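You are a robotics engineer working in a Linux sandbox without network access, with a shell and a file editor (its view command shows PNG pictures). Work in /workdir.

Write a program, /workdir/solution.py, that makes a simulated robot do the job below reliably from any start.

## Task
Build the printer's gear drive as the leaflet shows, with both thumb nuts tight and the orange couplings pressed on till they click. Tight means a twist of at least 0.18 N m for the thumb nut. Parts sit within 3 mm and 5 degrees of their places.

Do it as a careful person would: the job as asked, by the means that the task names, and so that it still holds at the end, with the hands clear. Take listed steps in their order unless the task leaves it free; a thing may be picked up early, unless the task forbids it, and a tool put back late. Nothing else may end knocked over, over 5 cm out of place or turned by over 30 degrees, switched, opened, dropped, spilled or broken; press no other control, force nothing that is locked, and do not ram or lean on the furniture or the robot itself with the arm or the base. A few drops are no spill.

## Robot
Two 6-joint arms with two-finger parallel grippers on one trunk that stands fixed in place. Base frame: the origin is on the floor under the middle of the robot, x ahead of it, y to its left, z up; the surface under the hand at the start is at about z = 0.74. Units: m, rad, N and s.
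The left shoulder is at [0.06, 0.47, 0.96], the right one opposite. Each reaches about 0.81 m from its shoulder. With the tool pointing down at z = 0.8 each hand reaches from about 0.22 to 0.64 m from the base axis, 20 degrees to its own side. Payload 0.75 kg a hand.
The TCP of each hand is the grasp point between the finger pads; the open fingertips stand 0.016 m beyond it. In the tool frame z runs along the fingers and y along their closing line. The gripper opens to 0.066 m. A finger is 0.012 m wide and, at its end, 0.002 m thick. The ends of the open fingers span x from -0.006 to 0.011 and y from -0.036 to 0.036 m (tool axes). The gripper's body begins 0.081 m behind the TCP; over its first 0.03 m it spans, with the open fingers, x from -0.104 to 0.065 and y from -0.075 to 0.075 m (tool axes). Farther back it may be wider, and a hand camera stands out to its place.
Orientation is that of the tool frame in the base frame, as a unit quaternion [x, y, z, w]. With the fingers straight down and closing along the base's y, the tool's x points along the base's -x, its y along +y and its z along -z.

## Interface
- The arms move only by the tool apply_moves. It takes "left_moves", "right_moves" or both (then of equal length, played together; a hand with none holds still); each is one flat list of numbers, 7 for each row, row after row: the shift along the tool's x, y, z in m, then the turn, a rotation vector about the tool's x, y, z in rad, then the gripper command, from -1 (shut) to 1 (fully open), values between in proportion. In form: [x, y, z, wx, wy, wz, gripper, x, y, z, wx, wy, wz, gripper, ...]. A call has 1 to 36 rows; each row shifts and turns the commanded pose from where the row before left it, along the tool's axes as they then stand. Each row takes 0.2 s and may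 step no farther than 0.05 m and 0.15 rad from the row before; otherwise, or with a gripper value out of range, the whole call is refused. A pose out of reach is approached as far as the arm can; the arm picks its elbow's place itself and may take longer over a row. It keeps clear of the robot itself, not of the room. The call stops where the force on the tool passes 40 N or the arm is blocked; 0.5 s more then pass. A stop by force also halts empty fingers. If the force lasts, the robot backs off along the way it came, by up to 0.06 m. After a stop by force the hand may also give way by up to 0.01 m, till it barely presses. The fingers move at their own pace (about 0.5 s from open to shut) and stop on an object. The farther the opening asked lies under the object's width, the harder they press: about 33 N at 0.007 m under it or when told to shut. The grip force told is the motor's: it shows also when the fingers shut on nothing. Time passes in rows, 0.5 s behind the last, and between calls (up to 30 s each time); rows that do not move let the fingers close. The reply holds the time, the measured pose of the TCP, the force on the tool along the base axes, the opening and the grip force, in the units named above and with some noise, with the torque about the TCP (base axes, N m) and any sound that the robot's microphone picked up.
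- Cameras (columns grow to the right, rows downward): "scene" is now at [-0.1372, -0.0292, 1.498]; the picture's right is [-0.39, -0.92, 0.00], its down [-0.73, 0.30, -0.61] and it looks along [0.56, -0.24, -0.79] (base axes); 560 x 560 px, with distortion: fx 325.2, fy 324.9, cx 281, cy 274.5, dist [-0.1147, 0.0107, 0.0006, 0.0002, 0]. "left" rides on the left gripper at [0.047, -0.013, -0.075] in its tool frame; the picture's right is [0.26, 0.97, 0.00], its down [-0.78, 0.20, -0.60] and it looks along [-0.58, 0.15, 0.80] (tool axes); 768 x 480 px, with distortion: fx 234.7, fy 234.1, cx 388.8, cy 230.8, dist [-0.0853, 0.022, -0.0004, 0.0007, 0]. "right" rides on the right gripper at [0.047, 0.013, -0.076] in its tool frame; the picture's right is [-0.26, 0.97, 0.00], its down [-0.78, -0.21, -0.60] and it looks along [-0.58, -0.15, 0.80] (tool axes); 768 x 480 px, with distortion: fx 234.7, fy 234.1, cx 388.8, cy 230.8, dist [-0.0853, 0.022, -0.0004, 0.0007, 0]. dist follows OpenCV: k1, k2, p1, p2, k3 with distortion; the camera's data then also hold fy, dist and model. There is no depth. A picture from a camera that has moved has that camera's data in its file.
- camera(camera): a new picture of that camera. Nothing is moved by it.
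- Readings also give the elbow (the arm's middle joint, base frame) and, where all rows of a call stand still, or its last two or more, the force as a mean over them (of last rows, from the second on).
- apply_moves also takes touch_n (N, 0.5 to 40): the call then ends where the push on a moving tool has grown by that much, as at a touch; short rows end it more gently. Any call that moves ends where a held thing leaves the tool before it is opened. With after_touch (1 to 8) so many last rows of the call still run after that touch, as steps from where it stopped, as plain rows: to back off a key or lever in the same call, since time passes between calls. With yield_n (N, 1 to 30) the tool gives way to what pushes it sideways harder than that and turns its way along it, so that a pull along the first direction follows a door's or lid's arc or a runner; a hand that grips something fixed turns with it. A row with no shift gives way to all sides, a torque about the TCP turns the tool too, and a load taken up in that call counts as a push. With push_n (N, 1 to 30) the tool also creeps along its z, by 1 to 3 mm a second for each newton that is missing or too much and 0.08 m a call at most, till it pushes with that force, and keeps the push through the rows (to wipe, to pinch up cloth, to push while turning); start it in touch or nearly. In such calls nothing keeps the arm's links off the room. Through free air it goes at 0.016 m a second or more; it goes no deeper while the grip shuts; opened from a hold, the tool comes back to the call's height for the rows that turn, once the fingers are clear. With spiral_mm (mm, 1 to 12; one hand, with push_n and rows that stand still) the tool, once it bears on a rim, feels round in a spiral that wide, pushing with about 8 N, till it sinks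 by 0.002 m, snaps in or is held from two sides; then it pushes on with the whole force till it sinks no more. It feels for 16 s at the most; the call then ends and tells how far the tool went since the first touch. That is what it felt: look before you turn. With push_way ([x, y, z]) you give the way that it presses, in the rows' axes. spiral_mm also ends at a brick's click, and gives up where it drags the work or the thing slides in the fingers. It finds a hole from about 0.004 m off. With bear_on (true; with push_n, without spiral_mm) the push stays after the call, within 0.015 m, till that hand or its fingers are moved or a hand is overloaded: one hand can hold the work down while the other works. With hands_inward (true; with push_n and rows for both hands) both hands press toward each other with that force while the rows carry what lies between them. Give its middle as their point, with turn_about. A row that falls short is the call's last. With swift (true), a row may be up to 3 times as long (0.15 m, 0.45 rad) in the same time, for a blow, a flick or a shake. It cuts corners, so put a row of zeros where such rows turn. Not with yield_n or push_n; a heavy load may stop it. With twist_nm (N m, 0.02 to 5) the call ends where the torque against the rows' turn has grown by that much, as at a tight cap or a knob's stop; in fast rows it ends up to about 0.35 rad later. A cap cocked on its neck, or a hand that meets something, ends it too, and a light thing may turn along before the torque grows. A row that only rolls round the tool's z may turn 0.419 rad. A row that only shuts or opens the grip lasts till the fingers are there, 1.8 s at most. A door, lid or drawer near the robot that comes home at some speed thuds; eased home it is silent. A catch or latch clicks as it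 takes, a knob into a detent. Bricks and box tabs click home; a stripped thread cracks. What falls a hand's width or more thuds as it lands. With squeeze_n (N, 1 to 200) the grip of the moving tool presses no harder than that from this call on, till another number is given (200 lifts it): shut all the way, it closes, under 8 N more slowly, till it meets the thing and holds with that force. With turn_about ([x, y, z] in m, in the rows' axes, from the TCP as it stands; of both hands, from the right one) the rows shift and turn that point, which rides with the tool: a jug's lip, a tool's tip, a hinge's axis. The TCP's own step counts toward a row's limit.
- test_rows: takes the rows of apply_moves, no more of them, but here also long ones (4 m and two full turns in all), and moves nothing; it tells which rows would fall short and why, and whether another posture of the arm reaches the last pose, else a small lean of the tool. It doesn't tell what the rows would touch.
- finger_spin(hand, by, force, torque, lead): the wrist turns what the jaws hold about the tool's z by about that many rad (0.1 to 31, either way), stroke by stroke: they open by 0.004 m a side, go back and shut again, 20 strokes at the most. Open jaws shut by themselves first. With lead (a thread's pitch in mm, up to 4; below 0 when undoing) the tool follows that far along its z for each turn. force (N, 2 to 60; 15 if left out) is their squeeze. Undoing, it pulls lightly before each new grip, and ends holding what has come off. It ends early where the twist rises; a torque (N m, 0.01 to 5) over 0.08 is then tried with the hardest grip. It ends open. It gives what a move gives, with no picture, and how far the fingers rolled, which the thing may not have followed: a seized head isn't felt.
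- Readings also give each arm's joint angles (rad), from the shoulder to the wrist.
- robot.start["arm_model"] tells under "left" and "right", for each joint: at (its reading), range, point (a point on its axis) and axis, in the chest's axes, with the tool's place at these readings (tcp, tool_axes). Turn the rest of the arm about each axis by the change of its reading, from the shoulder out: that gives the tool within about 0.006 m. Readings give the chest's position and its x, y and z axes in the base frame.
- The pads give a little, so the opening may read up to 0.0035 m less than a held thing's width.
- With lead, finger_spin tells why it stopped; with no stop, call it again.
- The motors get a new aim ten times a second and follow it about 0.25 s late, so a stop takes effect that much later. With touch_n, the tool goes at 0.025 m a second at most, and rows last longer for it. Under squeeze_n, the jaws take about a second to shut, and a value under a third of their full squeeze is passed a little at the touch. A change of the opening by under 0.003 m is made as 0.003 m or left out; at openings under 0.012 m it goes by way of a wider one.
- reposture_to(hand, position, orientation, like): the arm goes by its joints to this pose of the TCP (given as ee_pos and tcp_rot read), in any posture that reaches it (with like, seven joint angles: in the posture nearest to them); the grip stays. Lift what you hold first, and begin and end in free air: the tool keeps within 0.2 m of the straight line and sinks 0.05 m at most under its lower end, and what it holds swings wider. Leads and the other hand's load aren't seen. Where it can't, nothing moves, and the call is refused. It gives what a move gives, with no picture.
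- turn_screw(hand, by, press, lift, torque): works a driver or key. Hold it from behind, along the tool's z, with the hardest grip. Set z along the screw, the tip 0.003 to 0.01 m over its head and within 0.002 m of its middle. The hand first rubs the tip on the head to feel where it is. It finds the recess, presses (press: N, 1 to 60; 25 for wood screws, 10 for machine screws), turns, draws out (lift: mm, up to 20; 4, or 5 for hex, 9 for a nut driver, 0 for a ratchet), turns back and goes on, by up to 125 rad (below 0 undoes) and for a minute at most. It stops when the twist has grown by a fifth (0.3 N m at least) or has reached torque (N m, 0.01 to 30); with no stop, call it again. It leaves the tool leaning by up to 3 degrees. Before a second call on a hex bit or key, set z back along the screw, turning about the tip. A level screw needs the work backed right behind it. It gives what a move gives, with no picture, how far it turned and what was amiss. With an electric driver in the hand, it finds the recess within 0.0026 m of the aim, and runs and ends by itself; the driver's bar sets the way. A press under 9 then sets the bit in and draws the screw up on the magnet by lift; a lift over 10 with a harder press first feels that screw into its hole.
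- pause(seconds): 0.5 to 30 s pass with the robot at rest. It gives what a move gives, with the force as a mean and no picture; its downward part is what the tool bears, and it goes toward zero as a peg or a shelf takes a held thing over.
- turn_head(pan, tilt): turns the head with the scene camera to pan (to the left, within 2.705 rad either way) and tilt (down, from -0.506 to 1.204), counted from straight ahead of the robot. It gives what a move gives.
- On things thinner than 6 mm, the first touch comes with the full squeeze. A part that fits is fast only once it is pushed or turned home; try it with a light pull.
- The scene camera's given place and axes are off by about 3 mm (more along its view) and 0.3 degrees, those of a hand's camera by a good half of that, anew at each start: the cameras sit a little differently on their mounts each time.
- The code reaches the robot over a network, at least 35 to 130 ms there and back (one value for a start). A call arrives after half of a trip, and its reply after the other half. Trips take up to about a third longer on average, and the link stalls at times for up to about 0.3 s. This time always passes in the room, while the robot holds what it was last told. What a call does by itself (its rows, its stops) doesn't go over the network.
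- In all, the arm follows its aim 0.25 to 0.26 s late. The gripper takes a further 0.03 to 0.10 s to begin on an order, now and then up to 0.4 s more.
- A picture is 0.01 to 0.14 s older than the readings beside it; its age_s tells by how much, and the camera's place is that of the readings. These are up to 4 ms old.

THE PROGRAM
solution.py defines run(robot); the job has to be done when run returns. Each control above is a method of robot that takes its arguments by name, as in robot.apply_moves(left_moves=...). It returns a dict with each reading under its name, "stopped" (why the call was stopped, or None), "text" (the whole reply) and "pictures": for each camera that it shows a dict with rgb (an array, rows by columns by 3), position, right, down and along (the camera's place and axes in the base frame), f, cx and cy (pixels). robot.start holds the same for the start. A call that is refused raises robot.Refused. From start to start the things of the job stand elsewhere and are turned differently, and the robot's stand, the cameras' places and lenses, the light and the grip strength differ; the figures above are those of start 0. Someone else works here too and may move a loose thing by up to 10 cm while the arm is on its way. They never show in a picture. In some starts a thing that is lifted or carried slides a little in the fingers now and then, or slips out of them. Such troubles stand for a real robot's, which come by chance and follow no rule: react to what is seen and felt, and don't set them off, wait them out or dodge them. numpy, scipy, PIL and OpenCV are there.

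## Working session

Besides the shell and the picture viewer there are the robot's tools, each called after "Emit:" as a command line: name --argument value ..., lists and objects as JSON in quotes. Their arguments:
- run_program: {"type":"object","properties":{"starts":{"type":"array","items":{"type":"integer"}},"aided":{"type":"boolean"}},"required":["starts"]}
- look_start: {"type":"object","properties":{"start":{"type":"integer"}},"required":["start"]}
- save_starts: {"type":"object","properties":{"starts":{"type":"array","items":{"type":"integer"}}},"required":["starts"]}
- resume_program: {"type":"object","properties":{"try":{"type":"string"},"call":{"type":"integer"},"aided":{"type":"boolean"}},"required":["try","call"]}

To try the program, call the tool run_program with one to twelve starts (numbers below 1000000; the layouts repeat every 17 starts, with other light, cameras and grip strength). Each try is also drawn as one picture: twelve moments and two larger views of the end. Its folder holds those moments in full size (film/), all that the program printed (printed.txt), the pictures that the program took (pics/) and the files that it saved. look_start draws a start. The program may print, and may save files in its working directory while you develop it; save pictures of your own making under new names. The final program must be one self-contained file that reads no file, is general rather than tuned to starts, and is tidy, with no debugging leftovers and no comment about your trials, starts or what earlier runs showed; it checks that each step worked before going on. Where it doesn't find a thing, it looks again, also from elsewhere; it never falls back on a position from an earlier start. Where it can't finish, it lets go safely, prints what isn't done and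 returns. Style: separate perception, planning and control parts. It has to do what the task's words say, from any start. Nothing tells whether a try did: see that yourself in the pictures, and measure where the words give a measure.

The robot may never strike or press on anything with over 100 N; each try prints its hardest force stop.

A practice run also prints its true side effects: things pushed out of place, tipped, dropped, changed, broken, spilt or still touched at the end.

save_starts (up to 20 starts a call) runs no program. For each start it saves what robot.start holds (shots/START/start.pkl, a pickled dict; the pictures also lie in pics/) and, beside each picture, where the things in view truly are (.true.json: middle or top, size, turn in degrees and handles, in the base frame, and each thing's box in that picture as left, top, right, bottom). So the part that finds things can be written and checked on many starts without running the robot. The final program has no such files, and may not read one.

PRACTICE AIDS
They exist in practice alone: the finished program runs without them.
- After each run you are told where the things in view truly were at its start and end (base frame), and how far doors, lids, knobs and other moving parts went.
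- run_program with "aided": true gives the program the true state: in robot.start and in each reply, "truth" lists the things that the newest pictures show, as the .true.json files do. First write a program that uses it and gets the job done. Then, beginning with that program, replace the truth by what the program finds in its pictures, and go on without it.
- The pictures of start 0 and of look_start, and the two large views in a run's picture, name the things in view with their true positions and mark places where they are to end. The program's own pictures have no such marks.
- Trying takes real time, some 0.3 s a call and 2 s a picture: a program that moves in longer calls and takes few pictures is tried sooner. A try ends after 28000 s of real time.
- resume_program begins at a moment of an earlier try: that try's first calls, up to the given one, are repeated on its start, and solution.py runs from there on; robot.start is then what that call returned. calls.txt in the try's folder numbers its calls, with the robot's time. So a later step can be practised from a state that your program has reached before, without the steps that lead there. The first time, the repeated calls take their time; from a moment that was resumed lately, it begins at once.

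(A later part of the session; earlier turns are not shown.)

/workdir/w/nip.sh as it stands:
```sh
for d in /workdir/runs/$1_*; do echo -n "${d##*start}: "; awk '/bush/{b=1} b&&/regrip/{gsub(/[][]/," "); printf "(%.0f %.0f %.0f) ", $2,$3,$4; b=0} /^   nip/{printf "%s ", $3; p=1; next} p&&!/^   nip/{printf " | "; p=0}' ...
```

Emit:
run_program --starts '[601,602,603,604,605,606,607,608,609,610,611,612]'

```text
start 601: the program ran to its end; ended at 1149 s after 910 calls; force stops 0; side effects: none; picture: runs/034_start601/film.png
truly, at the start (base frame, m): drive plate middle [0.515, -0.286, 0.778], turned 96.0 degrees; white double gear middle [0.419, 0.18, 0.753], turned -140.0 degrees; black drum gear middle [0.391, -0.344, 0.749], turned -46.0 degrees; yellow idler gear middle [0.384, 0.264, 0.749], turned 138.0 degrees; tall blue gear middle [0.466, -0.012, 0.753], turned 73.0 degrees; red double gear middle [0.36, -0.522, 0.753], turned -53.0 degrees; green fuser gear middle [0.342, 0.054, 0.749], turned -165.0 degrees; yellow idler gear middle [0.407, -0.045, 0.749], turned 38.0 degrees; gear cover middle [0.277, -0.12, 0.745], turned -94.0 degrees; brass spacer middle [0.504, 0.028, 0.755], turned 166.0 degrees; brass spacer middle [0.395, -0.267, 0.755], turned 92.0 degrees; thumb nut middle [0.546, -0.114, 0.747], turned -167.0 degrees; drive coupling middle [0.522, 0.213, 0.749], turned 129.0 degrees; thumb nut middle [0.268, -0.319, 0.747], turned 75.0 degrees; drive coupling middle [0.264, -0.387, 0.749], turned 14.0 degrees
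truly, at the end (base frame, m): drive plate middle [0.511, -0.286, 0.778], turned 97.0 degrees; white double gear middle [0.519, -0.356, 0.789], turned -141.0 degrees; yellow idler gear middle [0.48, -0.202, 0.794], turned 40.0 degrees; red double gear middle [0.491, -0.242, 0.789], turned -13.0 degrees; yellow idler gear middle [0.495, -0.301, 0.794], turned 39.0 degrees; gear cover middle [0.511, -0.286, 0.809], turned 97.0 degrees; brass spacer middle [0.511, -0.4, 0.789], turned 71.0 degrees; thumb nut middle [0.511, -0.4, 0.813], turned -173.0 degrees; drive coupling middle [0.527, -0.322, 0.815], turned 51.0 degrees; thumb nut middle [0.511, -0.173, 0.813], turned 22.0 degrees; drive coupling middle [0.514, -0.217, 0.816], turned 167.0 degrees; gear chart middle [0.738, -0.51, 0.816], turned -94.0 degrees

start 602: the program ran to its end; ended at 1075 s after 884 calls; force stops 0; side effects: none; picture: runs/034_start602/film.png
truly, at the start (base frame, m): drive plate middle [0.527, -0.161, 0.778], turned 92.0 degrees; white double gear middle [0.456, 0.149, 0.753], turned 173.0 degrees; black drum gear middle [0.593, -0.453, 0.749], turned 55.0 degrees; yellow idler gear middle [0.42, 0.061, 0.749], turned 160.0 degrees; tall blue gear middle [0.37, -0.294, 0.753], turned -74.0 degrees; red double gear middle [0.496, -0.405, 0.753], turned -16.0 degrees; green fuser gear middle [0.531, 0.016, 0.749], turned 69.0 degrees; yellow idler gear middle [0.297, -0.301, 0.749], turned -26.0 degrees; gear cover middle [0.318, -0.022, 0.745], turned -76.0 degrees; brass spacer middle [0.293, 0.262, 0.755], turned -174.0 degrees; brass spacer middle [0.381, -0.243, 0.755], turned -44.0 degrees; thumb nut middle [0.503, 0.248, 0.747], turned -70.0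 degrees; drive coupling middle [0.327, 0.222, 0.749], turned -86.0 degrees; thumb nut middle [0.618, -0.157, 0.747], turned -110.0 degrees
truly, at the end (base frame, m): drive plate middle [0.462, -0.216, 0.778], turned 96.0 degrees; white double gear middle [0.469, -0.286, 0.789], turned 174.0 degrees; yellow idler gear middle [0.432, -0.131, 0.794], turned 103.0 degrees; tall blue gear middle [0.459, -0.206, 0.789], turned -68.0 degrees; red double gear middle [0.442, -0.171, 0.789], turned 3.0 degrees; yellow idler gear middle [0.445, -0.23, 0.794], turned -6.0 degrees; gear cover middle [0.462, -0.216, 0.809], turned 95.0 degrees; brass spacer middle [0.464, -0.103, 0.789], turned -160.0 degrees; brass spacer middle [0.459, -0.33, 0.789], turned -33.0 degrees; thumb nut middle [0.464, -0.103, 0.813], turned -175.0 degrees; drive coupling middle [0.466, -0.146, 0.816], turned -147.0 degrees; thumb nut middle [0.459, -0.33, 0.813], turned -77.0 degrees; drive coupling middle [0.477, -0.252, 0.816], turned -161.0 degrees; gear chart middle [0.776, -0.488, 0.816], turned -116.0 degrees

start 603: the program ran to its end; ended at 1243 s after 1006 calls; force stops 0; side effects: none; picture: runs/034_start603/film.png
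truly, at the start (base frame, m): drive plate middle [0.494, -0.223, 0.778], turned -100.0 degrees; white double gear middle [0.554, 0.116, 0.753], turned 89.0 degrees; black drum gear middle [0.634, -0.44, 0.749], turned -3.0 degrees; yellow idler gear middle [0.526, 0.188, 0.749], turned -47.0 degrees; tall blue gear middle [0.548, -0.47, 0.753], turned 124.0 degrees; red double gear middle [0.593, -0.587, 0.753], turned -46.0 degrees; green fuser gear middle [0.417, 0.031, 0.749], turned 152.0 degrees; yellow idler gear middle [0.56, -0.403, 0.749], turned -88.0 degrees; gear cover middle [0.328, -0.148, 0.745], turned -93.0 degrees; brass spacer middle [0.493, -0.033, 0.755], turned 151.0 degrees; brass spacer middle [0.43, -0.425, 0.755], turned 65.0 degrees; thumb nut middle [0.311, 0.087, 0.747], turned -98.0 degrees; drive coupling middle [0.405, 0.101, 0.749], turned 11.0 degrees; thumb nut middle [0.468, -0.524, 0.747], turned -145.0 degrees; drive coupling middle [0.505, -0.622, 0.749], turned 0.0 degrees; leaflet middle [0.796, -0.141, 0.873], turned -96.0 degrees
truly, at the end (base frame, m): drive plate middle [0.472, -0.241, 0.778], turned -105.0 degrees; white double gear middle [0.49, -0.174, 0.789], turned 26.0 degrees; black drum gear middle [0.47, -0.202, 0.794], turned 14.0 degrees; green fuser gear middle [0.443, -0.305, 0.794], turned 122.0 degrees; gear cover middle [0.472, -0.241, 0.809], turned -106.0 degrees; brass spacer middle [0.429, -0.347, 0.789], turned 137.0 degrees; brass spacer middle [0.514, -0.136, 0.789], turned 103.0 degrees; thumb nut middle [0.429, -0.347, 0.813], turned 159.0 degrees; drive coupling middle [0.443, -0.305, 0.816], turned -80.0 degrees; thumb nut middle [0.514, -0.136, 0.813], turned 161.0 degrees; drive coupling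 middle [0.47, -0.202, 0.815], turned 6.0 degrees; gear chart middle [0.768, -0.575, 0.816], turned -101.0 degrees

start 604: the program ran to its end; ended at 984 s after 808 calls; force stops 0; side effects: none; picture: runs/034_start604/film.png
truly, at the start (base frame, m): drive plate middle [0.414, -0.101, 0.778], turned -87.0 degrees; white double gear middle [0.314, 0.209, 0.753], turned 132.0 degrees; black drum gear middle [0.275, -0.465, 0.749], turned 0.0 degrees; yellow idler gear middle [0.514, 0.045, 0.749], turned 37.0 degrees; tall blue gear middle [0.507, -0.093, 0.753], turned 157.0 degrees; red double gear middle [0.259, -0.331, 0.753], turned 3.0 degrees; green fuser gear middle [0.411, 0.118, 0.749], turned 75.0 degrees; yellow idler gear middle [0.431, -0.343, 0.749], turned -157.0 degrees; gear cover middle [0.243, -0.146, 0.745], turned -83.0 degrees; brass spacer middle [0.326, 0.044, 0.755], turned 119.0 degrees; brass spacer middle [0.313, -0.393, 0.755], turned -162.0 degrees; drive coupling middle [0.329, 0.306, 0.749], turned 107.0 degrees; thumb nut middle [0.376, -0.296, 0.747], turned 180.0 degrees; drive coupling middle [0.41, -0.448, 0.749], turned 93.0 degrees; leaflet middle [0.679, -0.084, 0.873], turned -89.0 degrees
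truly, at the end (base frame, m): drive plate middle [0.37, -0.137, 0.778], turned -92.0 degrees; white double gear middle [0.371, -0.067, 0.789], turned -178.0 degrees; black drum gear middle [0.359, -0.099, 0.794], turned 47.0 degrees; yellow idler gear middle [0.388, -0.225, 0.794], turned -88.0 degrees; red double gear middle [0.383, -0.184, 0.789], turned 15.0 degrees; green fuser gear middle [0.357, -0.205, 0.794], turned 145.0 degrees; gear cover middle [0.369, -0.137, 0.809], turned -92.0 degrees; brass spacer middle [0.354, -0.249, 0.789], turned -141.0 degrees; thumb nut middle [0.354, -0.249, 0.813], turned -117.0 degrees; drive coupling middle [0.357, -0.205, 0.815], turned 33.0 degrees; thumb nut middle [0.386, -0.024, 0.813], turned -115.0 degrees; drive coupling middle [0.358, -0.099, 0.815], turned 87.0 degrees; gear chart middle [0.662, -0.497, 0.816], turned -97.0 degrees

start 605: the program ran to its end; ended at 1002 s after 816 calls; force stops 0; side effects: none; picture: runs/034_start605/film.png
truly, at the start (base frame, m): drive plate middle [0.557, -0.222, 0.778], turned -101.0 degrees; white double gear middle [0.481, 0.014, 0.753], turned 159.0 degrees; black drum gear middle [0.453, -0.443, 0.749], turned -44.0 degrees; yellow idler gear middle [0.333, 0.128, 0.749], turned 70.0 degrees; tall blue gear middle [0.314, -0.562, 0.753], turned 71.0 degrees; red double gear middle [0.575, -0.49, 0.753], turned 88.0 degrees; green fuser gear middle [0.337, -0.031, 0.749], turned 132.0 degrees; yellow idler gear middle [0.597, -0.585, 0.749], turned 142.0 degrees; gear cover middle [0.375, -0.222, 0.745], turned 96.0 degrees; brass spacer middle [0.508, -0.054, 0.755], turned 166.0 degrees; brass spacer middle [0.387, -0.555, 0.755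], turned -71.0 degrees; thumb nut middle [0.425, 0.085, 0.747], turned 86.0 degrees; drive coupling middle [0.543, -0.009, 0.749], turned 176.0 degrees; thumb nut middle [0.322, -0.393, 0.747], turned -138.0 degrees; drive coupling middle [0.287, -0.48, 0.749], turned -146.0 degrees; leaflet middle [0.769, -0.175, 0.873], turned -90.0 degrees
truly, at the end (base frame, m): drive plate middle [0.513, -0.323, 0.778], turned -103.0 degrees; white double gear middle [0.529, -0.255, 0.789], turned 138.0 degrees; black drum gear middle [0.51, -0.284, 0.794], turned -10.0 degrees; tall blue gear middle [0.512, -0.334, 0.789], turned 138.0 degrees; red double gear middle [0.517, -0.373, 0.789], turned 97.0 degrees; green fuser gear middle [0.487, -0.388, 0.794], turned 71.0 degrees; gear cover middle [0.513, -0.324, 0.809], turned -103.0 degrees; brass spacer middle [0.475, -0.43, 0.789], turned 129.0 degrees; brass spacer middle [0.551, -0.216, 0.789], turned -39.0 degrees; thumb nut middle [0.475, -0.431, 0.813], turned -14.0 degrees; drive coupling middle [0.487, -0.388, 0.815], turned 120.0 degrees; thumb nut middle [0.551, -0.216, 0.813], turned 168.0 degrees; drive coupling middle [0.51, -0.284, 0.815], turned -156.0 degrees; gear chart middle [0.756, -0.571, 0.816], turned -102.0 degrees

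start 606: the program ran to its end; ended at 1055 s after 858 calls; force stops 0; side effects: none; picture: runs/034_start606/film.png
truly, at the start (base frame, m): drive plate middle [0.5, -0.18, 0.778], turned -90.0 degrees; white double gear middle [0.32, 0.101, 0.753], turned -41.0 degrees; black drum gear middle [0.405, -0.616, 0.749], turned 59.0 degrees; yellow idler gear middle [0.452, -0.01, 0.749], turned 164.0 degrees; tall blue gear middle [0.394, -0.356, 0.753], turned 81.0 degrees; red double gear middle [0.499, -0.43, 0.753], turned -44.0 degrees; green fuser gear middle [0.604, -0.23, 0.749], turned -50.0 degrees; yellow idler gear middle [0.518, -0.348, 0.749], turned 77.0 degrees; gear cover middle [0.325, -0.112, 0.745], turned -77.0 degrees; brass spacer middle [0.477, 0.097, 0.755], turned -179.0 degrees; brass spacer middle [0.603, -0.363, 0.755], turned 20.0 degrees; thumb nut middle [0.474, 0.045, 0.747], turned -96.0 degrees; drive coupling middle [0.632, -0.075, 0.749], turned -59.0 degrees; drive coupling middle [0.299, -0.41, 0.749], turned 85.0 degrees
truly, at the end (base frame, m): drive plate middle [0.466, -0.244, 0.778], turned -91.0 degrees; white double gear middle [0.467, -0.174, 0.789], turned -68.0 degrees; black drum gear middle [0.454, -0.206, 0.794], turned 128.0 degrees; green fuser gear middle [0.454, -0.313, 0.794], turned -77.0 degrees; gear cover middle [0.466, -0.244, 0.809], turned -91.0 degrees; brass spacer middle [0.452, -0.356, 0.789], turned 173.0 degrees; thumb nut middle [0.451, -0.357, 0.813], turned 177.0 degrees; drive coupling middle [0.454, -0.313, 0.816], turned -105.0 degrees; thumb nut middle [0.481, -0.131, 0.813], turned 107.0 degrees; drive coupling middle [0.454, -0.206, 0.816], turned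 68.0 degrees; gear chart middle [0.714, -0.588, 0.816], turned -105.0 degrees

start 607: the program ran to its end; ended at 1237 s after 963 calls; force stops 0; side effects: none; picture: runs/034_start607/film.png
truly, at the start (base frame, m): drive plate middle [0.496, -0.106, 0.778], turned -92.0 degrees; white double gear middle [0.61, 0.16, 0.753], turned 120.0 degrees; black drum gear middle [0.544, -0.352, 0.749], turned -138.0 degrees; yellow idler gear middle [0.348, 0.218, 0.749], turned -104.0 degrees; tall blue gear middle [0.622, -0.305, 0.753], turned 8.0 degrees; red double gear middle [0.456, -0.289, 0.753], turned 103.0 degrees; green fuser gear middle [0.362, 0.114, 0.749], turned -15.0 degrees; yellow idler gear middle [0.444, -0.454, 0.749], turned 77.0 degrees; gear cover middle [0.34, -0.119, 0.745], turned -82.0 degrees; brass spacer middle [0.494, 0.07, 0.755], turned -50.0 degrees; brass spacer middle [0.428, -0.352, 0.755], turned -54.0 degrees; thumb nut middle [0.596, 0.037, 0.747], turned -158.0 degrees; drive coupling middle [0.434, 0.122, 0.749], turned 10.0 degrees; thumb nut middle [0.412, -0.553, 0.747], turned 169.0 degrees; drive coupling middle [0.337, -0.37, 0.749], turned -157.0 degrees; leaflet middle [0.77, -0.153, 0.873], turned -86.0 degrees
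truly, at the end (base frame, m): drive plate middle [0.475, -0.237, 0.778], turned -91.0 degrees; white double gear middle [0.475, -0.167, 0.789], turned 90.0 degrees; black drum gear middle [0.463, -0.199, 0.794], turned -105.0 degrees; green fuser gear middle [0.463, -0.306, 0.794], turned -87.0 degrees; gear cover middle [0.475, -0.236, 0.809], turned -91.0 degrees; brass spacer middle [0.461, -0.35, 0.789], turned -96.0 degrees; brass spacer middle [0.489, -0.124, 0.789], turned -49.0 degrees; thumb nut middle [0.461, -0.35, 0.813], turned 121.0 degrees; drive coupling middle [0.463, -0.306, 0.816], turned -65.0 degrees; thumb nut middle [0.489, -0.124, 0.813], turned 157.0 degrees; drive coupling middle [0.463, -0.199, 0.815], turned -177.0 degrees; gear chart middle [0.718, -0.588, 0.816], turned -117.0 degrees

start 608: the program ran to its end; ended at 1057 s after 822 calls; force stops 1, the hardest at 40 N; side effects: none; picture: runs/034_start608/film.png
truly, at the start (base frame, m): drive plate middle [0.499, -0.271, 0.778], turned 90.0 degrees; white double gear middle [0.299, 0.098, 0.753], turned -46.0 degrees; black drum gear middle [0.39, -0.59, 0.749], turned 161.0 degrees; yellow idler gear middle [0.411, 0.186, 0.749], turned -158.0 degrees; tall blue gear middle [0.38, -0.311, 0.753], turned -34.0 degrees; red double gear middle [0.276, -0.391, 0.753], turned 149.0 degrees; green fuser gear middle [0.377, -0.115, 0.749], turned 112.0 degrees; yellow idler gear middle [0.505, -0.479, 0.749], turned -144.0 degrees; gear cover middle [0.257, -0.197, 0.745], turned -85.0 degrees; brass spacer middle [0.348, 0.194, 0.755], turned -17.0 degrees; brass spacer middle [0.323, -0.318, 0.755], turned 53.0 degrees; thumb nut middle [0.375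, -0.251, 0.747], turned 124.0 degrees; drive coupling middle [0.364, 0.035, 0.749], turned 178.0 degrees; thumb nut middle [0.471, -0.536, 0.747], turned -164.0 degrees; drive coupling middle [0.474, -0.588, 0.749], turned -10.0 degrees
truly, at the end (base frame, m): drive plate middle [0.497, -0.269, 0.778], turned 91.0 degrees; white double gear middle [0.498, -0.34, 0.789], turned -58.0 degrees; yellow idler gear middle [0.475, -0.182, 0.794], turned 112.0 degrees; red double gear middle [0.481, -0.223, 0.789], turned 149.0 degrees; yellow idler gear middle [0.479, -0.282, 0.794], turned -94.0 degrees; gear cover middle [0.497, -0.269, 0.809], turned 91.0 degrees; brass spacer middle [0.485, -0.383, 0.789], turned 53.0 degrees; thumb nut middle [0.508, -0.156, 0.813], turned 62.0 degrees; drive coupling middle [0.509, -0.307, 0.815], turned 117.0 degrees; thumb nut middle [0.485, -0.383, 0.813], turned -147.0 degrees; drive coupling middle [0.507, -0.2, 0.816], turned 7.0 degrees; leaflet middle [0.727, -0.2, 0.873], turned -88.0 degrees; gear chart middle [0.754, -0.617, 0.816], turned -102.0 degrees

start 609: the program ran to its end; ended at 968 s after 825 calls; force stops 0; side effects: none; picture: runs/034_start609/film.png
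truly, at the start (base frame, m): drive plate middle [0.502, -0.209, 0.778], turned -95.0 degrees; white double gear middle [0.498, 0.17, 0.753], turned 35.0 degrees; black drum gear middle [0.461, -0.483, 0.749], turned -109.0 degrees; yellow idler gear middle [0.567, 0.035, 0.749], turned -171.0 degrees; tall blue gear middle [0.546, -0.43, 0.753], turned 108.0 degrees; red double gear middle [0.473, -0.394, 0.753], turned 145.0 degrees; green fuser gear middle [0.316, 0.133, 0.749], turned -174.0 degrees; yellow idler gear middle [0.607, -0.46, 0.749], turned -158.0 degrees; gear cover middle [0.364, -0.209, 0.745], turned 83.0 degrees; brass spacer middle [0.496, 0.013, 0.755], turned -36.0 degrees; brass spacer middle [0.62, -0.167, 0.755], turned -83.0 degrees; thumb nut middle [0.405, 0.094, 0.747], turned -38.0 degrees; drive coupling middle [0.273, 0.059, 0.749], turned -70.0 degrees; thumb nut middle [0.584, -0.376, 0.747], turned 21.0 degrees; drive coupling middle [0.409, -0.569, 0.749], turned -55.0 degrees
truly, at the end (base frame, m): drive plate middle [0.472, -0.257, 0.778], turned -96.0 degrees; white double gear middle [0.479, -0.187, 0.789], turned -14.0 degrees; black drum gear middle [0.463, -0.219, 0.794], turned -65.0 degrees; green fuser gear middle [0.453, -0.325, 0.794], turned 122.0 degrees; gear cover middle [0.471, -0.258, 0.809], turned -96.0 degrees; brass spacer middle [0.496, -0.146, 0.789], turned -48.0 degrees; thumb nut middle [0.447, -0.368, 0.813], turned -142.0 degrees; drive coupling middle [0.453, -0.325, 0.816], turned -145.0 degrees; thumb nut middle [0.496, -0.146, 0.813], turned -20.0 degrees; drive coupling middle [0.463, -0.219, 0.815], turned -45.0 degrees

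start 610: the program ran to its end; ended at 1045 s after 874 calls; force stops 0; side effects: none; picture: runs/034_start610/film.png
truly, at the start (base frame, m): drive plate middle [0.5, -0.13, 0.778], turned -90.0 degrees; white double gear middle [0.371, 0.082, 0.753], turned 176.0 degrees; black drum gear middle [0.379, -0.41, 0.749], turned 40.0 degrees; yellow idler gear middle [0.489, 0.192, 0.749], turned -142.0 degrees; tall blue gear middle [0.302, -0.339, 0.753], turned 143.0 degrees; red double gear middle [0.323, -0.543, 0.753], turned 163.0 degrees; green fuser gear middle [0.609, -0.081, 0.749], turned 68.0 degrees; yellow idler gear middle [0.442, -0.295, 0.749], turned -7.0 degrees; gear cover middle [0.341, -0.135, 0.745], turned -80.0 degrees; brass spacer middle [0.364, 0.298, 0.755], turned -12.0 degrees; brass spacer middle [0.58, -0.419, 0.755], turned 50.0 degrees; thumb nut middle [0.553, 0.082, 0.747], turned 32.0 degrees; drive coupling middle [0.403, 0.165, 0.749], turned 102.0 degrees; thumb nut middle [0.555, -0.503, 0.747], turned -70.0 degrees; drive coupling middle [0.533, -0.306, 0.749], turned 78.0 degrees
truly, at the end (base frame, m): drive plate middle [0.474, -0.228, 0.778], turned -89.0 degrees; white double gear middle [0.473, -0.158, 0.789], turned 139.0 degrees; black drum gear middle [0.462, -0.191, 0.794], turned 77.0 degrees; tall blue gear middle [0.476, -0.239, 0.789], turned 176.0 degrees; red double gear middle [0.49, -0.275, 0.789], turned -159.0 degrees; green fuser gear middle [0.464, -0.297, 0.794], turned 41.0 degrees; gear cover middle [0.474, -0.228, 0.809], turned -89.0 degrees; brass spacer middle [0.463, -0.342, 0.789], turned -2.0 degrees; brass spacer middle [0.486, -0.115, 0.789], turned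 64.0 degrees; thumb nut middle [0.463, -0.341, 0.813], turned -58.0 degrees; drive coupling middle [0.464, -0.298, 0.815], turned 26.0 degrees; thumb nut middle [0.486, -0.115, 0.813], turned -87.0 degrees; drive coupling middle [0.462, -0.191, 0.816], turned 11.0 degrees; gear chart middle [0.731, -0.537, 0.816], turned -87.0 degrees

start 611: the program ran to its end; ended at 1075 s after 854 calls; force stops 0; side effects: none; picture: runs/034_start611/film.png
truly, at the start (base frame, m): drive plate middle [0.522, -0.229, 0.778], turned -61.0 degrees; white double gear middle [0.438, 0.142, 0.753], turned -145.0 degrees; black drum gear middle [0.604, -0.485, 0.749], turned 81.0 degrees; yellow idler gear middle [0.467, -0.005, 0.749], turned -146.0 degrees; tall blue gear middle [0.525, -0.573, 0.753], turned -50.0 degrees; red double gear middle [0.525, -0.454, 0.753], turned -10.0 degrees; green fuser gear middle [0.544, -0.009, 0.749], turned 28.0 degrees; yellow idler gear middle [0.437, -0.606, 0.749], turned -143.0 degrees; gear cover middle [0.328, -0.172, 0.745], turned -81.0 degrees; brass spacer middle [0.535, 0.045, 0.755], turned 2.0 degrees; brass spacer middle [0.528, -0.395, 0.755], turned -143.0 degrees; thumb nut middle [0.403, 0.03, 0.747], turned 100.0 degrees; drive coupling middle [0.291, 0.217, 0.749], turned 67.0 degrees; thumb nut middle [0.423, -0.471, 0.747], turned 102.0 degrees; drive coupling middle [0.331, -0.36, 0.749], turned -98.0 degrees
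truly, at the end (base frame, m): drive plate middle [0.519, -0.231, 0.778], turned -61.0 degrees; white double gear middle [0.485, -0.169, 0.789], turned -158.0 degrees; black drum gear middle [0.49, -0.204, 0.794], turned 91.0 degrees; yellow idler gear middle [0.58, -0.297, 0.794], turned -159.0 degrees; red double gear middle [0.555, -0.264, 0.789], turned 36.0 degrees; green fuser gear middle [0.543, -0.296, 0.794], turned 8.0 degrees; gear cover middle [0.519, -0.231, 0.809], turned -61.0 degrees; brass spacer middle [0.475, -0.126, 0.789], turned -161.0 degrees; thumb nut middle [0.563, -0.335, 0.813], turned 40.0 degrees; drive coupling middle [0.544, -0.296, 0.816], turned 14.0 degrees; thumb nut middle [0.475, -0.126, 0.813], turned 108.0 degrees; drive coupling middle [0.491, -0.204, 0.816], turned -90.0 degrees; gear chart middle [0.764, -0.565, 0.816], turned -107.0 degrees

start 612: the program ran to its end; ended at 911 s after 727 calls; force stops 0; side effects: none; picture: runs/034_start612/film.png
truly, at the start (base frame, m): drive plate middle [0.464, -0.285, 0.778], turned -78.0 degrees; white double gear middle [0.297, 0.155, 0.753], turned -144.0 degrees; black drum gear middle [0.294, -0.563, 0.749], turned 156.0 degrees; yellow idler gear middle [0.449, 0.099, 0.749], turned 86.0 degrees; tall blue gear middle [0.392, -0.651, 0.753], turned 91.0 degrees; red double gear middle [0.586, -0.491, 0.753], turned 102.0 degrees; green fuser gear middle [0.501, -0.06, 0.749], turned -156.0 degrees; yellow idler gear middle [0.462, -0.459, 0.749], turned 85.0 degrees; gear cover middle [0.325, -0.264, 0.745], turned -87.0 degrees; brass spacer middle [0.49, 0.091, 0.755], turned 125.0 degrees; brass spacer middle [0.329, -0.068, 0.755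], turned 129.0 degrees; thumb nut middle [0.339, 0.086, 0.747], turned -6.0 degrees; drive coupling middle [0.416, -0.111, 0.749], turned 46.0 degrees; thumb nut middle [0.244, -0.285, 0.747], turned 0.0 degrees; drive coupling middle [0.268, -0.625, 0.749], turned -152.0 degrees; leaflet middle [0.735, -0.213, 0.873], turned -91.0 degrees
truly, at the end (base frame, m): drive plate middle [0.462, -0.286, 0.778], turned -78.0 degrees; white double gear middle [0.446, -0.218, 0.789], turned -54.0 degrees; black drum gear middle [0.442, -0.253, 0.794], turned -119.0 degrees; green fuser gear middle [0.466, -0.356, 0.794], turned 171.0 degrees; gear cover middle [0.461, -0.287, 0.809], turned -78.0 degrees; brass spacer middle [0.45, -0.174, 0.789], turned 113.0 degrees; thumb nut middle [0.473, -0.4, 0.813], turned -90.0 degrees; drive coupling middle [0.442, -0.253, 0.815], turned -18.0 degrees; thumb nut middle [0.45, -0.173, 0.813], turned -176.0 degrees; drive coupling middle [0.466, -0.356, 0.816], turned -103.0 degrees; gear chart middle [0.746, -0.611, 0.816], turned -97.0 degrees; leaflet middle [0.735, -0.213, 0.873], turned -91.0 degrees
```

```bash
cd /workdir; python3 w/sum.py 034; sh w/nip.sh 034 2>&1 | tail -30; cat w/sum.py
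```

```text
034_start601 snaps 2 ['MARK 910']
  @744 L572 coupling of the black gear: the orange coupling is not where it was seen
034_start602 snaps 2 ['MARK 884']
  @266 L196 white gear: the white gear is not where it was seen
034_start603 snaps 2 ['MARK 1006']
  @78 L53 spacer at the pinion's end: the brass spacer has slid in the fingers
  @195 L121 spacer at the other end: the brass spacer has slid in the fingers
  @916 L663 coupling of the green gear: the orange coupling has slid in the fingers
034_start604 snaps 2 ['MARK 808']
034_start605 snaps 2 ['MARK 816']
034_start606 snaps 2 ['MARK 858']
034_start607 snaps 2 ['MARK 963']
  @877 L646 coupling of the green gear: the orange coupling has slid in the fingers
034_start608 snaps 2 ['MARK 822']
  @396 L308 cover: the right arm stopped in row 1 (right hand): the force on the tool passed its limit at 40 N (the readings are from after the stop); the commanded pose is now the m
  @445 L335 cover: the cover is not where it should be
034_start609 snaps 2 ['MARK 825']
034_start610 snaps 2 ['MARK 874']
034_start611 snaps 2 ['MARK 854']
  @548 L436 right thumb nut: the thumb nut is not where it was seen
034_start612 snaps 2 ['MARK 727']
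601: (-3 -2 1) .15 .19 .25 .27 .28 .27 .32 .37 .33  | (4 2 2) .35 .23 .33 .32 .45  | 
602: (-3 -1 -1) .18 .23 .23 .23 .29 .37 .39  | (-1 2 0) .3 .18 .32 .41 .33 .49  | 
603: (-3 -5 2) .1 .14 .13 .18 .17 .21 .23 .2 .25 .19 .23 .2 .24 .3 .3 .31  | (-3 -1 3) .31 .51 .45  | (1 1 1) .14 .19 .16 .2 .32 .4 .37  | 
604: (-3 -2 -2) .19 .21 .19 .27 .26 .27 .3 .25 .39 .35  | (-1 -2 -1) .15 .19 .25 .29 .23 .2 .13 .12  | (-3 -2 0) .22 .25 .49 .32  | 
605: (1 2 4) .17 .14 .23 .17 .26 .29 .28 .29 .45  | (-1 2 2) .26 .32 .29 .3 .36  | 
606: (0 2 1) .24 .29 .29 .28 .26 .23 .21 .21 .22 .29 .31 .37 .38  | (-0 2 2) .19 .35 .34 .35 .35  | 
607: (-2 3 4) .18 .22 .25 .32 .33 .35  | (1 2 2) .12 .16 .15 .3 .2 .32 .25 .29 .45  | 
608: (-1 -1 1) .21 .16 .22 .29 .24 .28 .28 .35 .31 .27 .27 .22 .22 .22 .18 .18  | (-3 -1 -0) .18 .2 .29 .28 .37 .44  | (3 2 4) .15 .18 .32 .32 .21 .27 .39 .41  | 
609: (-2 3 1) .18 .34 .24 .32 .41  | (3 -0 2) .11 .31 .22 .34 .33 .29 .32  | 
610: (0 0 -1) .2 .19 .21 .27 .33 .33 .37  | (2 1 -0) .21 .35 .28 .44  | 
611: (-2 1 2) .12 .14 .17 .25 .24 .17 .24 .24 .28 .27 .31 .31 .36  | (-3 2 2) .22 .27 .29 .28 .34 .35  | 
612: (-3 -1 1) .28 .2 .25 .27 .3 .33 .35  | (0 2 1) .14 .15 .25 .37 .36 .29  | 
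import sys,glob,re
for d in sorted(glob.glob(f'/workdir/runs/{sys.argv[1]}_*')):
    try: L=open(d+'/out.txt').read().split('\n')
    except Exception: L=open(d+'/printed.txt').read().split('\n')
    call='0'; out=[]
    for i,l in enumerate(L):
        if l.startswith('   #'): call=l.split()[1]
        if (re.match(r'^[a-zA-Z].*: ',l) or 'Error' in l) or ('HEARD' in l and 'snap' not in l): out.append(f'  @{call} L{i+1} '+l.strip()[:170])
    print(d.split('/')[-1], 'snaps',sum('HEARD' in l and 'snap' in l for l in L), [l for l in L if l.startswith('MARK')][-1:]); 
    if out: print('\n'.join(out))
```

```bash
cd /workdir; sed -n 285,372p runs/034_start608/out.txt | cut -c1-260
```

```text
      lo [0.59 0.74 4.87] 0.0 [-2.3 -0.6  4.4]
      lo [0.03 0.45 2.01] 0.0 [2.9 1.5 4.2]
      lo [0.45 0.07 0.5 ] 0.99 [0.9 0.2 4.8]
      lo [ 0.33 -0.25 -1.88] 1.11 [ 2.2 -0.3  4.7]
      lo [ 0.64 -0.03 -3.62] 1.87 [1.2 0.9 4.9]
      lo [ 0.74  0.04 -5.39] 2.6 [-0.7  0.7  4.5]
      lo [ 0.65 -0.26 -7.43] 3.07 [2.1 0.8 4.2]
   engage [ 0.65 -0.26 -7.43] [2.1 0.8 4.2]
   down -13.75 [  0.7   -0.21 -16.01] [-12.   -3.9   1.7]
   down -19.5 [  0.51  -0.08 -18.84] [2.6 2.  4.5]
   down -25.25 [  0.53  -0.5  -23.79] [1.8 2.6 5.8]
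   down -31.0 [  0.53   0.02 -30.63] [-5.   0.8  4.9]
   # 392
   plate 190 194 [ 0.34 -0.11 -0.33 -0.03 -0.47  1.07]
   seat [ 0.26  0.03 -0.8 ] 0.17 3.53
MARK 392
cover 449.1
 take cover right [ 256. -196.] CoverGrip(turn=0, edge=1, lean=np.float64(0.0), sway=np.float64(0.0)) 449.1
   # 394
   cover 117 138 [  2.68  -0.34   0.     0.    -0.02 -20.36]
   # 396
   cover 92 125 [ 0.46  0.11  0.   -0.   -0.02 -0.67]
   at [-1.   -0.32 -1.09 -2.52 -0.38 -2.55] [ 0.3 -4.8 17.1]
cover: the right arm stopped in row 1 (right hand): the force on the tool passed its limit at 40 N (the readings are from after the stop); the commanded pose is now the measured one
TROUBLE 463.3
   # 410
   # 412
   # 414
   # 416
   # 418
   # 421
   # 423
   # 425
   # 427
   # 429
   # 431
   # 433
   # 435
   # 437
   # 439
   # 441
   plate 285 288 [ 0.27 -1.58 -0.07  4.12 -1.4   3.36]
   plate 241 247 [ 0.05 -0.06  0.09  5.3   2.47 -2.2 ]
layout [ 497.64 -271.68] 90.07 cover (array([ 256., -196.]), np.float64(-84.0)) 4 parts, least weight 0.55 mat [ 0.19 -0.83  0.71  0.37]
cover 518.9
 take cover right [ 256. -196.] CoverGrip(turn=0, edge=1, lean=np.float64(0.0), sway=np.float64(0.0)) 518.9
   # 443
   cover 121 138 [  1.57  -0.46   0.     0.    -0.02 -23.56]
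   # 445
   cover 20 126 [ 5.7  -5.29  0.    0.   -0.   21.16]
cover: the cover is not where it should be
TROUBLE 524.7
   # 451
   # 453
   # 455
   # 457
   # 459
   # 462
   # 464
   # 466
   # 468
   # 470
   # 472
   # 474
   # 476
   # 478
   # 480
   # 482
   plate 288 291 [ 0.25 -1.7  -0.21  4.26  1.05  2.03]
   plate 248 254 [ 0.07 -0.05  0.11  5.14  1.83 -1.05]
layout [ 497.75 -271.68] 90.06 cover (array([ 272., -260.]), np.float64(-84.0)) 4 parts, least weight 0.63 mat [ 0.19 -0.83  0.71  0.37]
cover 579.9
 take cover right [ 272. -260.] CoverGrip(turn=3.141592653589793, edge=0, lean=0.0, sway=0.0) 579.9
   # 484
   cover 142 151 [  0.68   2.68   0.     0.     0.02 -20.69]
   # 486
   cover 120 144 [-0.36  0.24  0.    0.    0.03  0.08]
   at [-0.32 -0.01  0.54 -1.78 -1.46  1.31] [-0.6 -0.2  8. ]
   shut 55.8
   # 492
   cover 134 141 [ 1.03 -0.89  1.65  0.15  2.84  0.39]
   # 495
   cover 128 141 [0.16 0.21 0.01 2.65 2.   1.23]
   plate 46 47 [-0.   -0.25  0.04 -0.03  0.13  1.29]
   # 497
   cover 117 141 [-0.03  0.08  0.14  1.32 -2.53  0.68]
   devplate 47 47 [-0.25  0.36  0.05 -0.06  0.57  1.7 ]
   over [-0.36 -0.1  18.6   4.22 -0.09 -1.25]
```

```bash
cd /workdir; cat src/70_arm.py
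```

```text
# =============================================================================
# Control: one arm with its gripper and camera
# =============================================================================

class Arm:
    """Moves one arm to true poses in the room, in spite of its soft joints and the offsets in its readings."""

    ROW_SHIFT = 0.049
    ROW_TURN = 0.12
    MAX_ROWS = 36
    # How far the aim of each joint has to lead it before the joint gives way to friction.
    SLACK = np.array([2.5, 13.0, 5.0, 2.5, 2.5, 2.0]) * 1e-3
    STIFFNESS = np.array([43, 265, 227, 10.4, 37, 10.4])
    # A sinking hand that lags its aim by this much more than friction explains is pressing on something.
    TOUCH_LAG = 7 * MM

    def __init__(self, robot, side):
        self.robot, self.side = robot, side
        start = robot.start
        chest = make_pose(start["chest position"], nearest_rotation(np.transpose(start["chest axes"])))
        self.told = Chain(start["arm_model"][side], chest)
        self.clicks = 0
        self._take(start)
        mount = inverse(self.told.pose(self.joints)) @ View(start["pictures"][side]).read_pose
        self.calibration = Calibration(self.told, mount)
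        self.grip = 1.0
        self.sag = np.zeros(6)
        self._lose_aim()

    # ---- readings

    def _take(self, reading):
        """Keeps a reading. The joint angles are made finer by the tool's position, which is told more exactly."""
        self.reading = reading
        self.clicks += any(sound in str(reading.get("heard")) for sound in ("snap", "click"))
        joints = np.array(reading[self.side + "_joint angles"])[Chain.JOINTS]
        pose, jacobian = self.told.forward(joints)
        miss = np.array(reading[self.side + "_ee_pos"]) - pose[:3, 3]
        rows = jacobian[:3]
        self.joints = joints + rows.T @ np.linalg.solve(rows @ rows.T + 0.01 * np.eye(3), miss)

    @property
    def chain(self):
        return self.calibration.chain

    @property
    def pose(self):
        return self.chain.pose(self.joints)

    @property
    def opening(self):
        return self.reading[self.side + "_width"]

    @property
    def force(self):
        return np.array(self.reading[self.side + "_wrist_force"])

    @property
    def twist(self):
        """The torque that resists a clockwise turn of the hand, as seen from above."""
        return self.reading[self.side + "_wrist_torque"][2]

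    def view_of(self, picture):
        view = View(picture)
        pose, jacobian = self.told.forward(self.joints)
        miss = pose_error(view.read_pose @ inverse(self.calibration.told_mount), pose)
        view.joints = self.joints + np.linalg.solve(jacobian.T @ jacobian + 1e-4 * np.eye(6), jacobian.T @ miss)
        self.calibration.place(view)
        tool = inverse(self.calibration.mount)
        view.hidden = view.silhouette([transform(tool, solid) for solid in finger_solids(self.opening)], 3)
        return view

    def look(self):
        view = self.view_of(self.robot.camera(camera=self.side)["pictures"][self.side])
        self.joints = view.joints
        return view

    # ---- motion

    def _send(self, aims, **options):
        """Runs rows that take the aim through the given poses, which count in the readings' frame."""
        for first in range(0, len(aims), self.MAX_ROWS):
            path = [self.aim] + aims[first:first + self.MAX_ROWS]
            rows = [float(x) for a, b in zip(path, path[1:]) for x in (*to_twist(inverse(a) @ b), self.grip)]
            try:
                self._take(self.robot.apply_moves(**{self.side + "_moves": rows}, **options))
            except self.robot.Refused as refusal:
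                raise Trouble(f"a move of the {self.side} arm was refused: {refusal}") from None
            self.aim = path[-1]
            if self.reading["stopped"]:
                self._lose_aim()
                if "torque grew" not in self.reading["stopped"]:
                    raise Trouble(f"the {self.side} arm {self.reading['stopped']}")
                break
        return self.reading["stopped"]

    def _lose_aim(self):
        """After a call that chose its own end, the aim lies where the tool is."""
        self.aim = self.told.pose(self.joints)
        self.lead = np.zeros(6)

    @property
    def _bias(self):
        """How far each joint's aim lies from the joint, apart from its lead."""
        return self.told.solve(self.aim, self.joints) - self.joints - self.lead

    def _steps(self, start, end, step):
        change = to_twist(inverse(start) @ end)
        count = max(np.linalg.norm(change[:3]) / step, np.linalg.norm(change[3:]) / self.ROW_TURN)
        count = max(1, int(np.ceil(count - 1e-6)))
        return [blend(start, end, (k + 1) / count) for k in range(count)]

    def _set_grip(self, opening):
        self.grip = float(np.clip(2 * opening / FULL_OPENING - 1, -1, 1))

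    def move(self, *poses, step=0.035, rest=0, opening=None, **options):
        """Goes through the poses in straight lines, leading each joint by its slack."""
        if opening is not None:
            self._set_grip(opening)
        aims, start, joints, bias = [], self.pose, self.joints, self._bias
        for pose in poses:
            for waypoint in self._steps(start, pose, step):
                following = self.chain.solve(waypoint, joints)
                self.lead = np.clip(self.lead + 12 * (following - joints), -self.SLACK, self.SLACK)
                joints = following
                aims += self._steps((aims or [self.aim])[-1], self.told.pose(joints + self.lead + bias), self.ROW_SHIFT)
            start = pose
        return self._send(aims + aims[-1:] * rest, **options)

    def travel(self, goal, height=TRAVEL_Z, **options):
        """Rises, swings over to the goal by its joints, so that the wrist never winds up, and sinks to it."""
        first, last = (self.chain.within_reach(at_height(pose, max(pose[2, 3], height))) for pose in (self.pose, goal))
        begin = self.chain.solve(first, self.joints)
        end = self.chain.posture(last)
        fine = [at_height(self.chain.pose(begin + share * (end - begin)), first[2, 3] + share * (last - first)[2, 3])
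                for share in np.linspace(0, 1, 61)]
        path = [first] if first[2, 3] > self.pose[2, 3] + 2 * MM else []
        for pose, following in zip(fine, fine[1:]):
            if len(self._steps((path or [first])[-1], following, 0.035)) > 1:
                path.append(pose)
        self.move(*path, last, *([goal] if goal[2, 3] < last[2, 3] - MM else []), **options)
        if np.linalg.norm(pose_error(self.told.pose(self.joints), self.aim) * [1, 1, 1, 0.3, 0.3, 0.3]) > 35 * MM:
            self._lose_aim()
            raise Trouble(f"the {self.side} arm did not follow its aim")
        self.note_sag()

    def note_sag(self):
        """Keeps how far the aim lies from the joints while the hand hangs in free air."""
        self.sag = self._bias

    def park(self):
        if np.linalg.norm(pose_error(PARKED[self.side], self.pose)[:3]) > 0.04:
            self.travel(PARKED[self.side])

    def ease(self):
        """Takes the aim back to where it would hold the hand in free air, so that the hand no longer presses."""
        self.lead = np.zeros(6)
        self._send(self._steps(self.aim, self.told.pose(self.joints + self.sag), 0.02))

    def _swung(self, pose, shift):
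        """The pose after a small shift, whose level part is made by the wrist, as its joints stick least."""
        lever = self.chain.hand_length * pose[:3, 2]
        swing = np.cross(lever, shift * [1, 1, 0]) / (lever @ lever + FINGERTIP_Z * self.chain.hand_length)
        return raised(turn_about(pose[:3, 3] - lever, swing) @ pose, shift[2])

    def nudge(self, shift):
        """Shifts the aim alone. The wrist follows at once, the rest of the arm creeps after it."""
        self._send(self._steps(self.aim, self._swung(self.aim, shift), 0.02))

    def offset(self, point, frame):
        """Where a point that rides with the tool is, in the frame."""
        return transform(inverse(frame) @ self.pose, point)

    def lower(self, point, frame, level):
        """Lowers a point of the tool along the frame's axis to that level, or till something stops it.

        Gives the height that the point has then."""
        offset, held_back = self.offset(point, frame), 0.0
        while offset[2] > level + MM and held_back < self.TOUCH_LAG:
            step = max(level - offset[2], -2.5 * MM)
            self.move(self._swung(self.pose, frame[:3, :3] @ np.r_[-0.7 * offset[:2], step]))
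            before, offset = offset, self.offset(point, frame)
            held_back = max(held_back + offset[2] - before[2] - step, 0)
            print('      lo', offset / MM, held_back / MM, self.force)  # dev
        return offset[2]

    def settle(self, pose, tolerance=0.7 * MM, height_tolerance=1.0 * MM, tries=4):
        """Creeps up on a pose close by till the tool's readings agree with it."""
        for _ in range(tries):
            miss = pose[:3, 3] - self.pose[:3, 3]
            if np.linalg.norm(miss[:2]) < tolerance and abs(miss[2]) < height_tolerance:
                return True
            self.move(pose)
        return False

    def set_opening(self, opening, **options):
        self._set_grip(opening)
        return self._send([self.aim], **options)

    def push(self, point, *forces):
        """Presses at a point by each of these forces in turn, on top of what it does: each joint leads by its share."""
        jacobian = self.told.forward(self.joints)[1]
        start, aims = self.told.solve(self.aim, self.joints), []
        for force in forces:
            torques = jacobian.T @ np.r_[force, np.cross(point - self.pose[:3, 3], force)]
            aims += self._steps((aims or [self.aim])[-1], self.told.pose(start + torques / self.STIFFNESS), 5 * MM)
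        self._send(aims)

    def bear_down(self, point, force):
        """Presses down at a point till about that force is felt."""
        for _ in range(8):
            self.push(point, -3 * UP)
            if self.force[2] > force:
                return

    def roll(self, angle, pace=0.41, pitch=0.0, **options):
        """Turns the last joint, clockwise as seen from above, and follows a thread of that pitch."""
        count = int(np.ceil(abs(angle) / pace))
        turns = angle * np.arange(1, count + 1) / count
        return self._send([raised(self.aim, -pitch * turn / (2 * np.pi)) @ level_pose(0, 0, 0, turn) for turn in turns],
                          **options)
```

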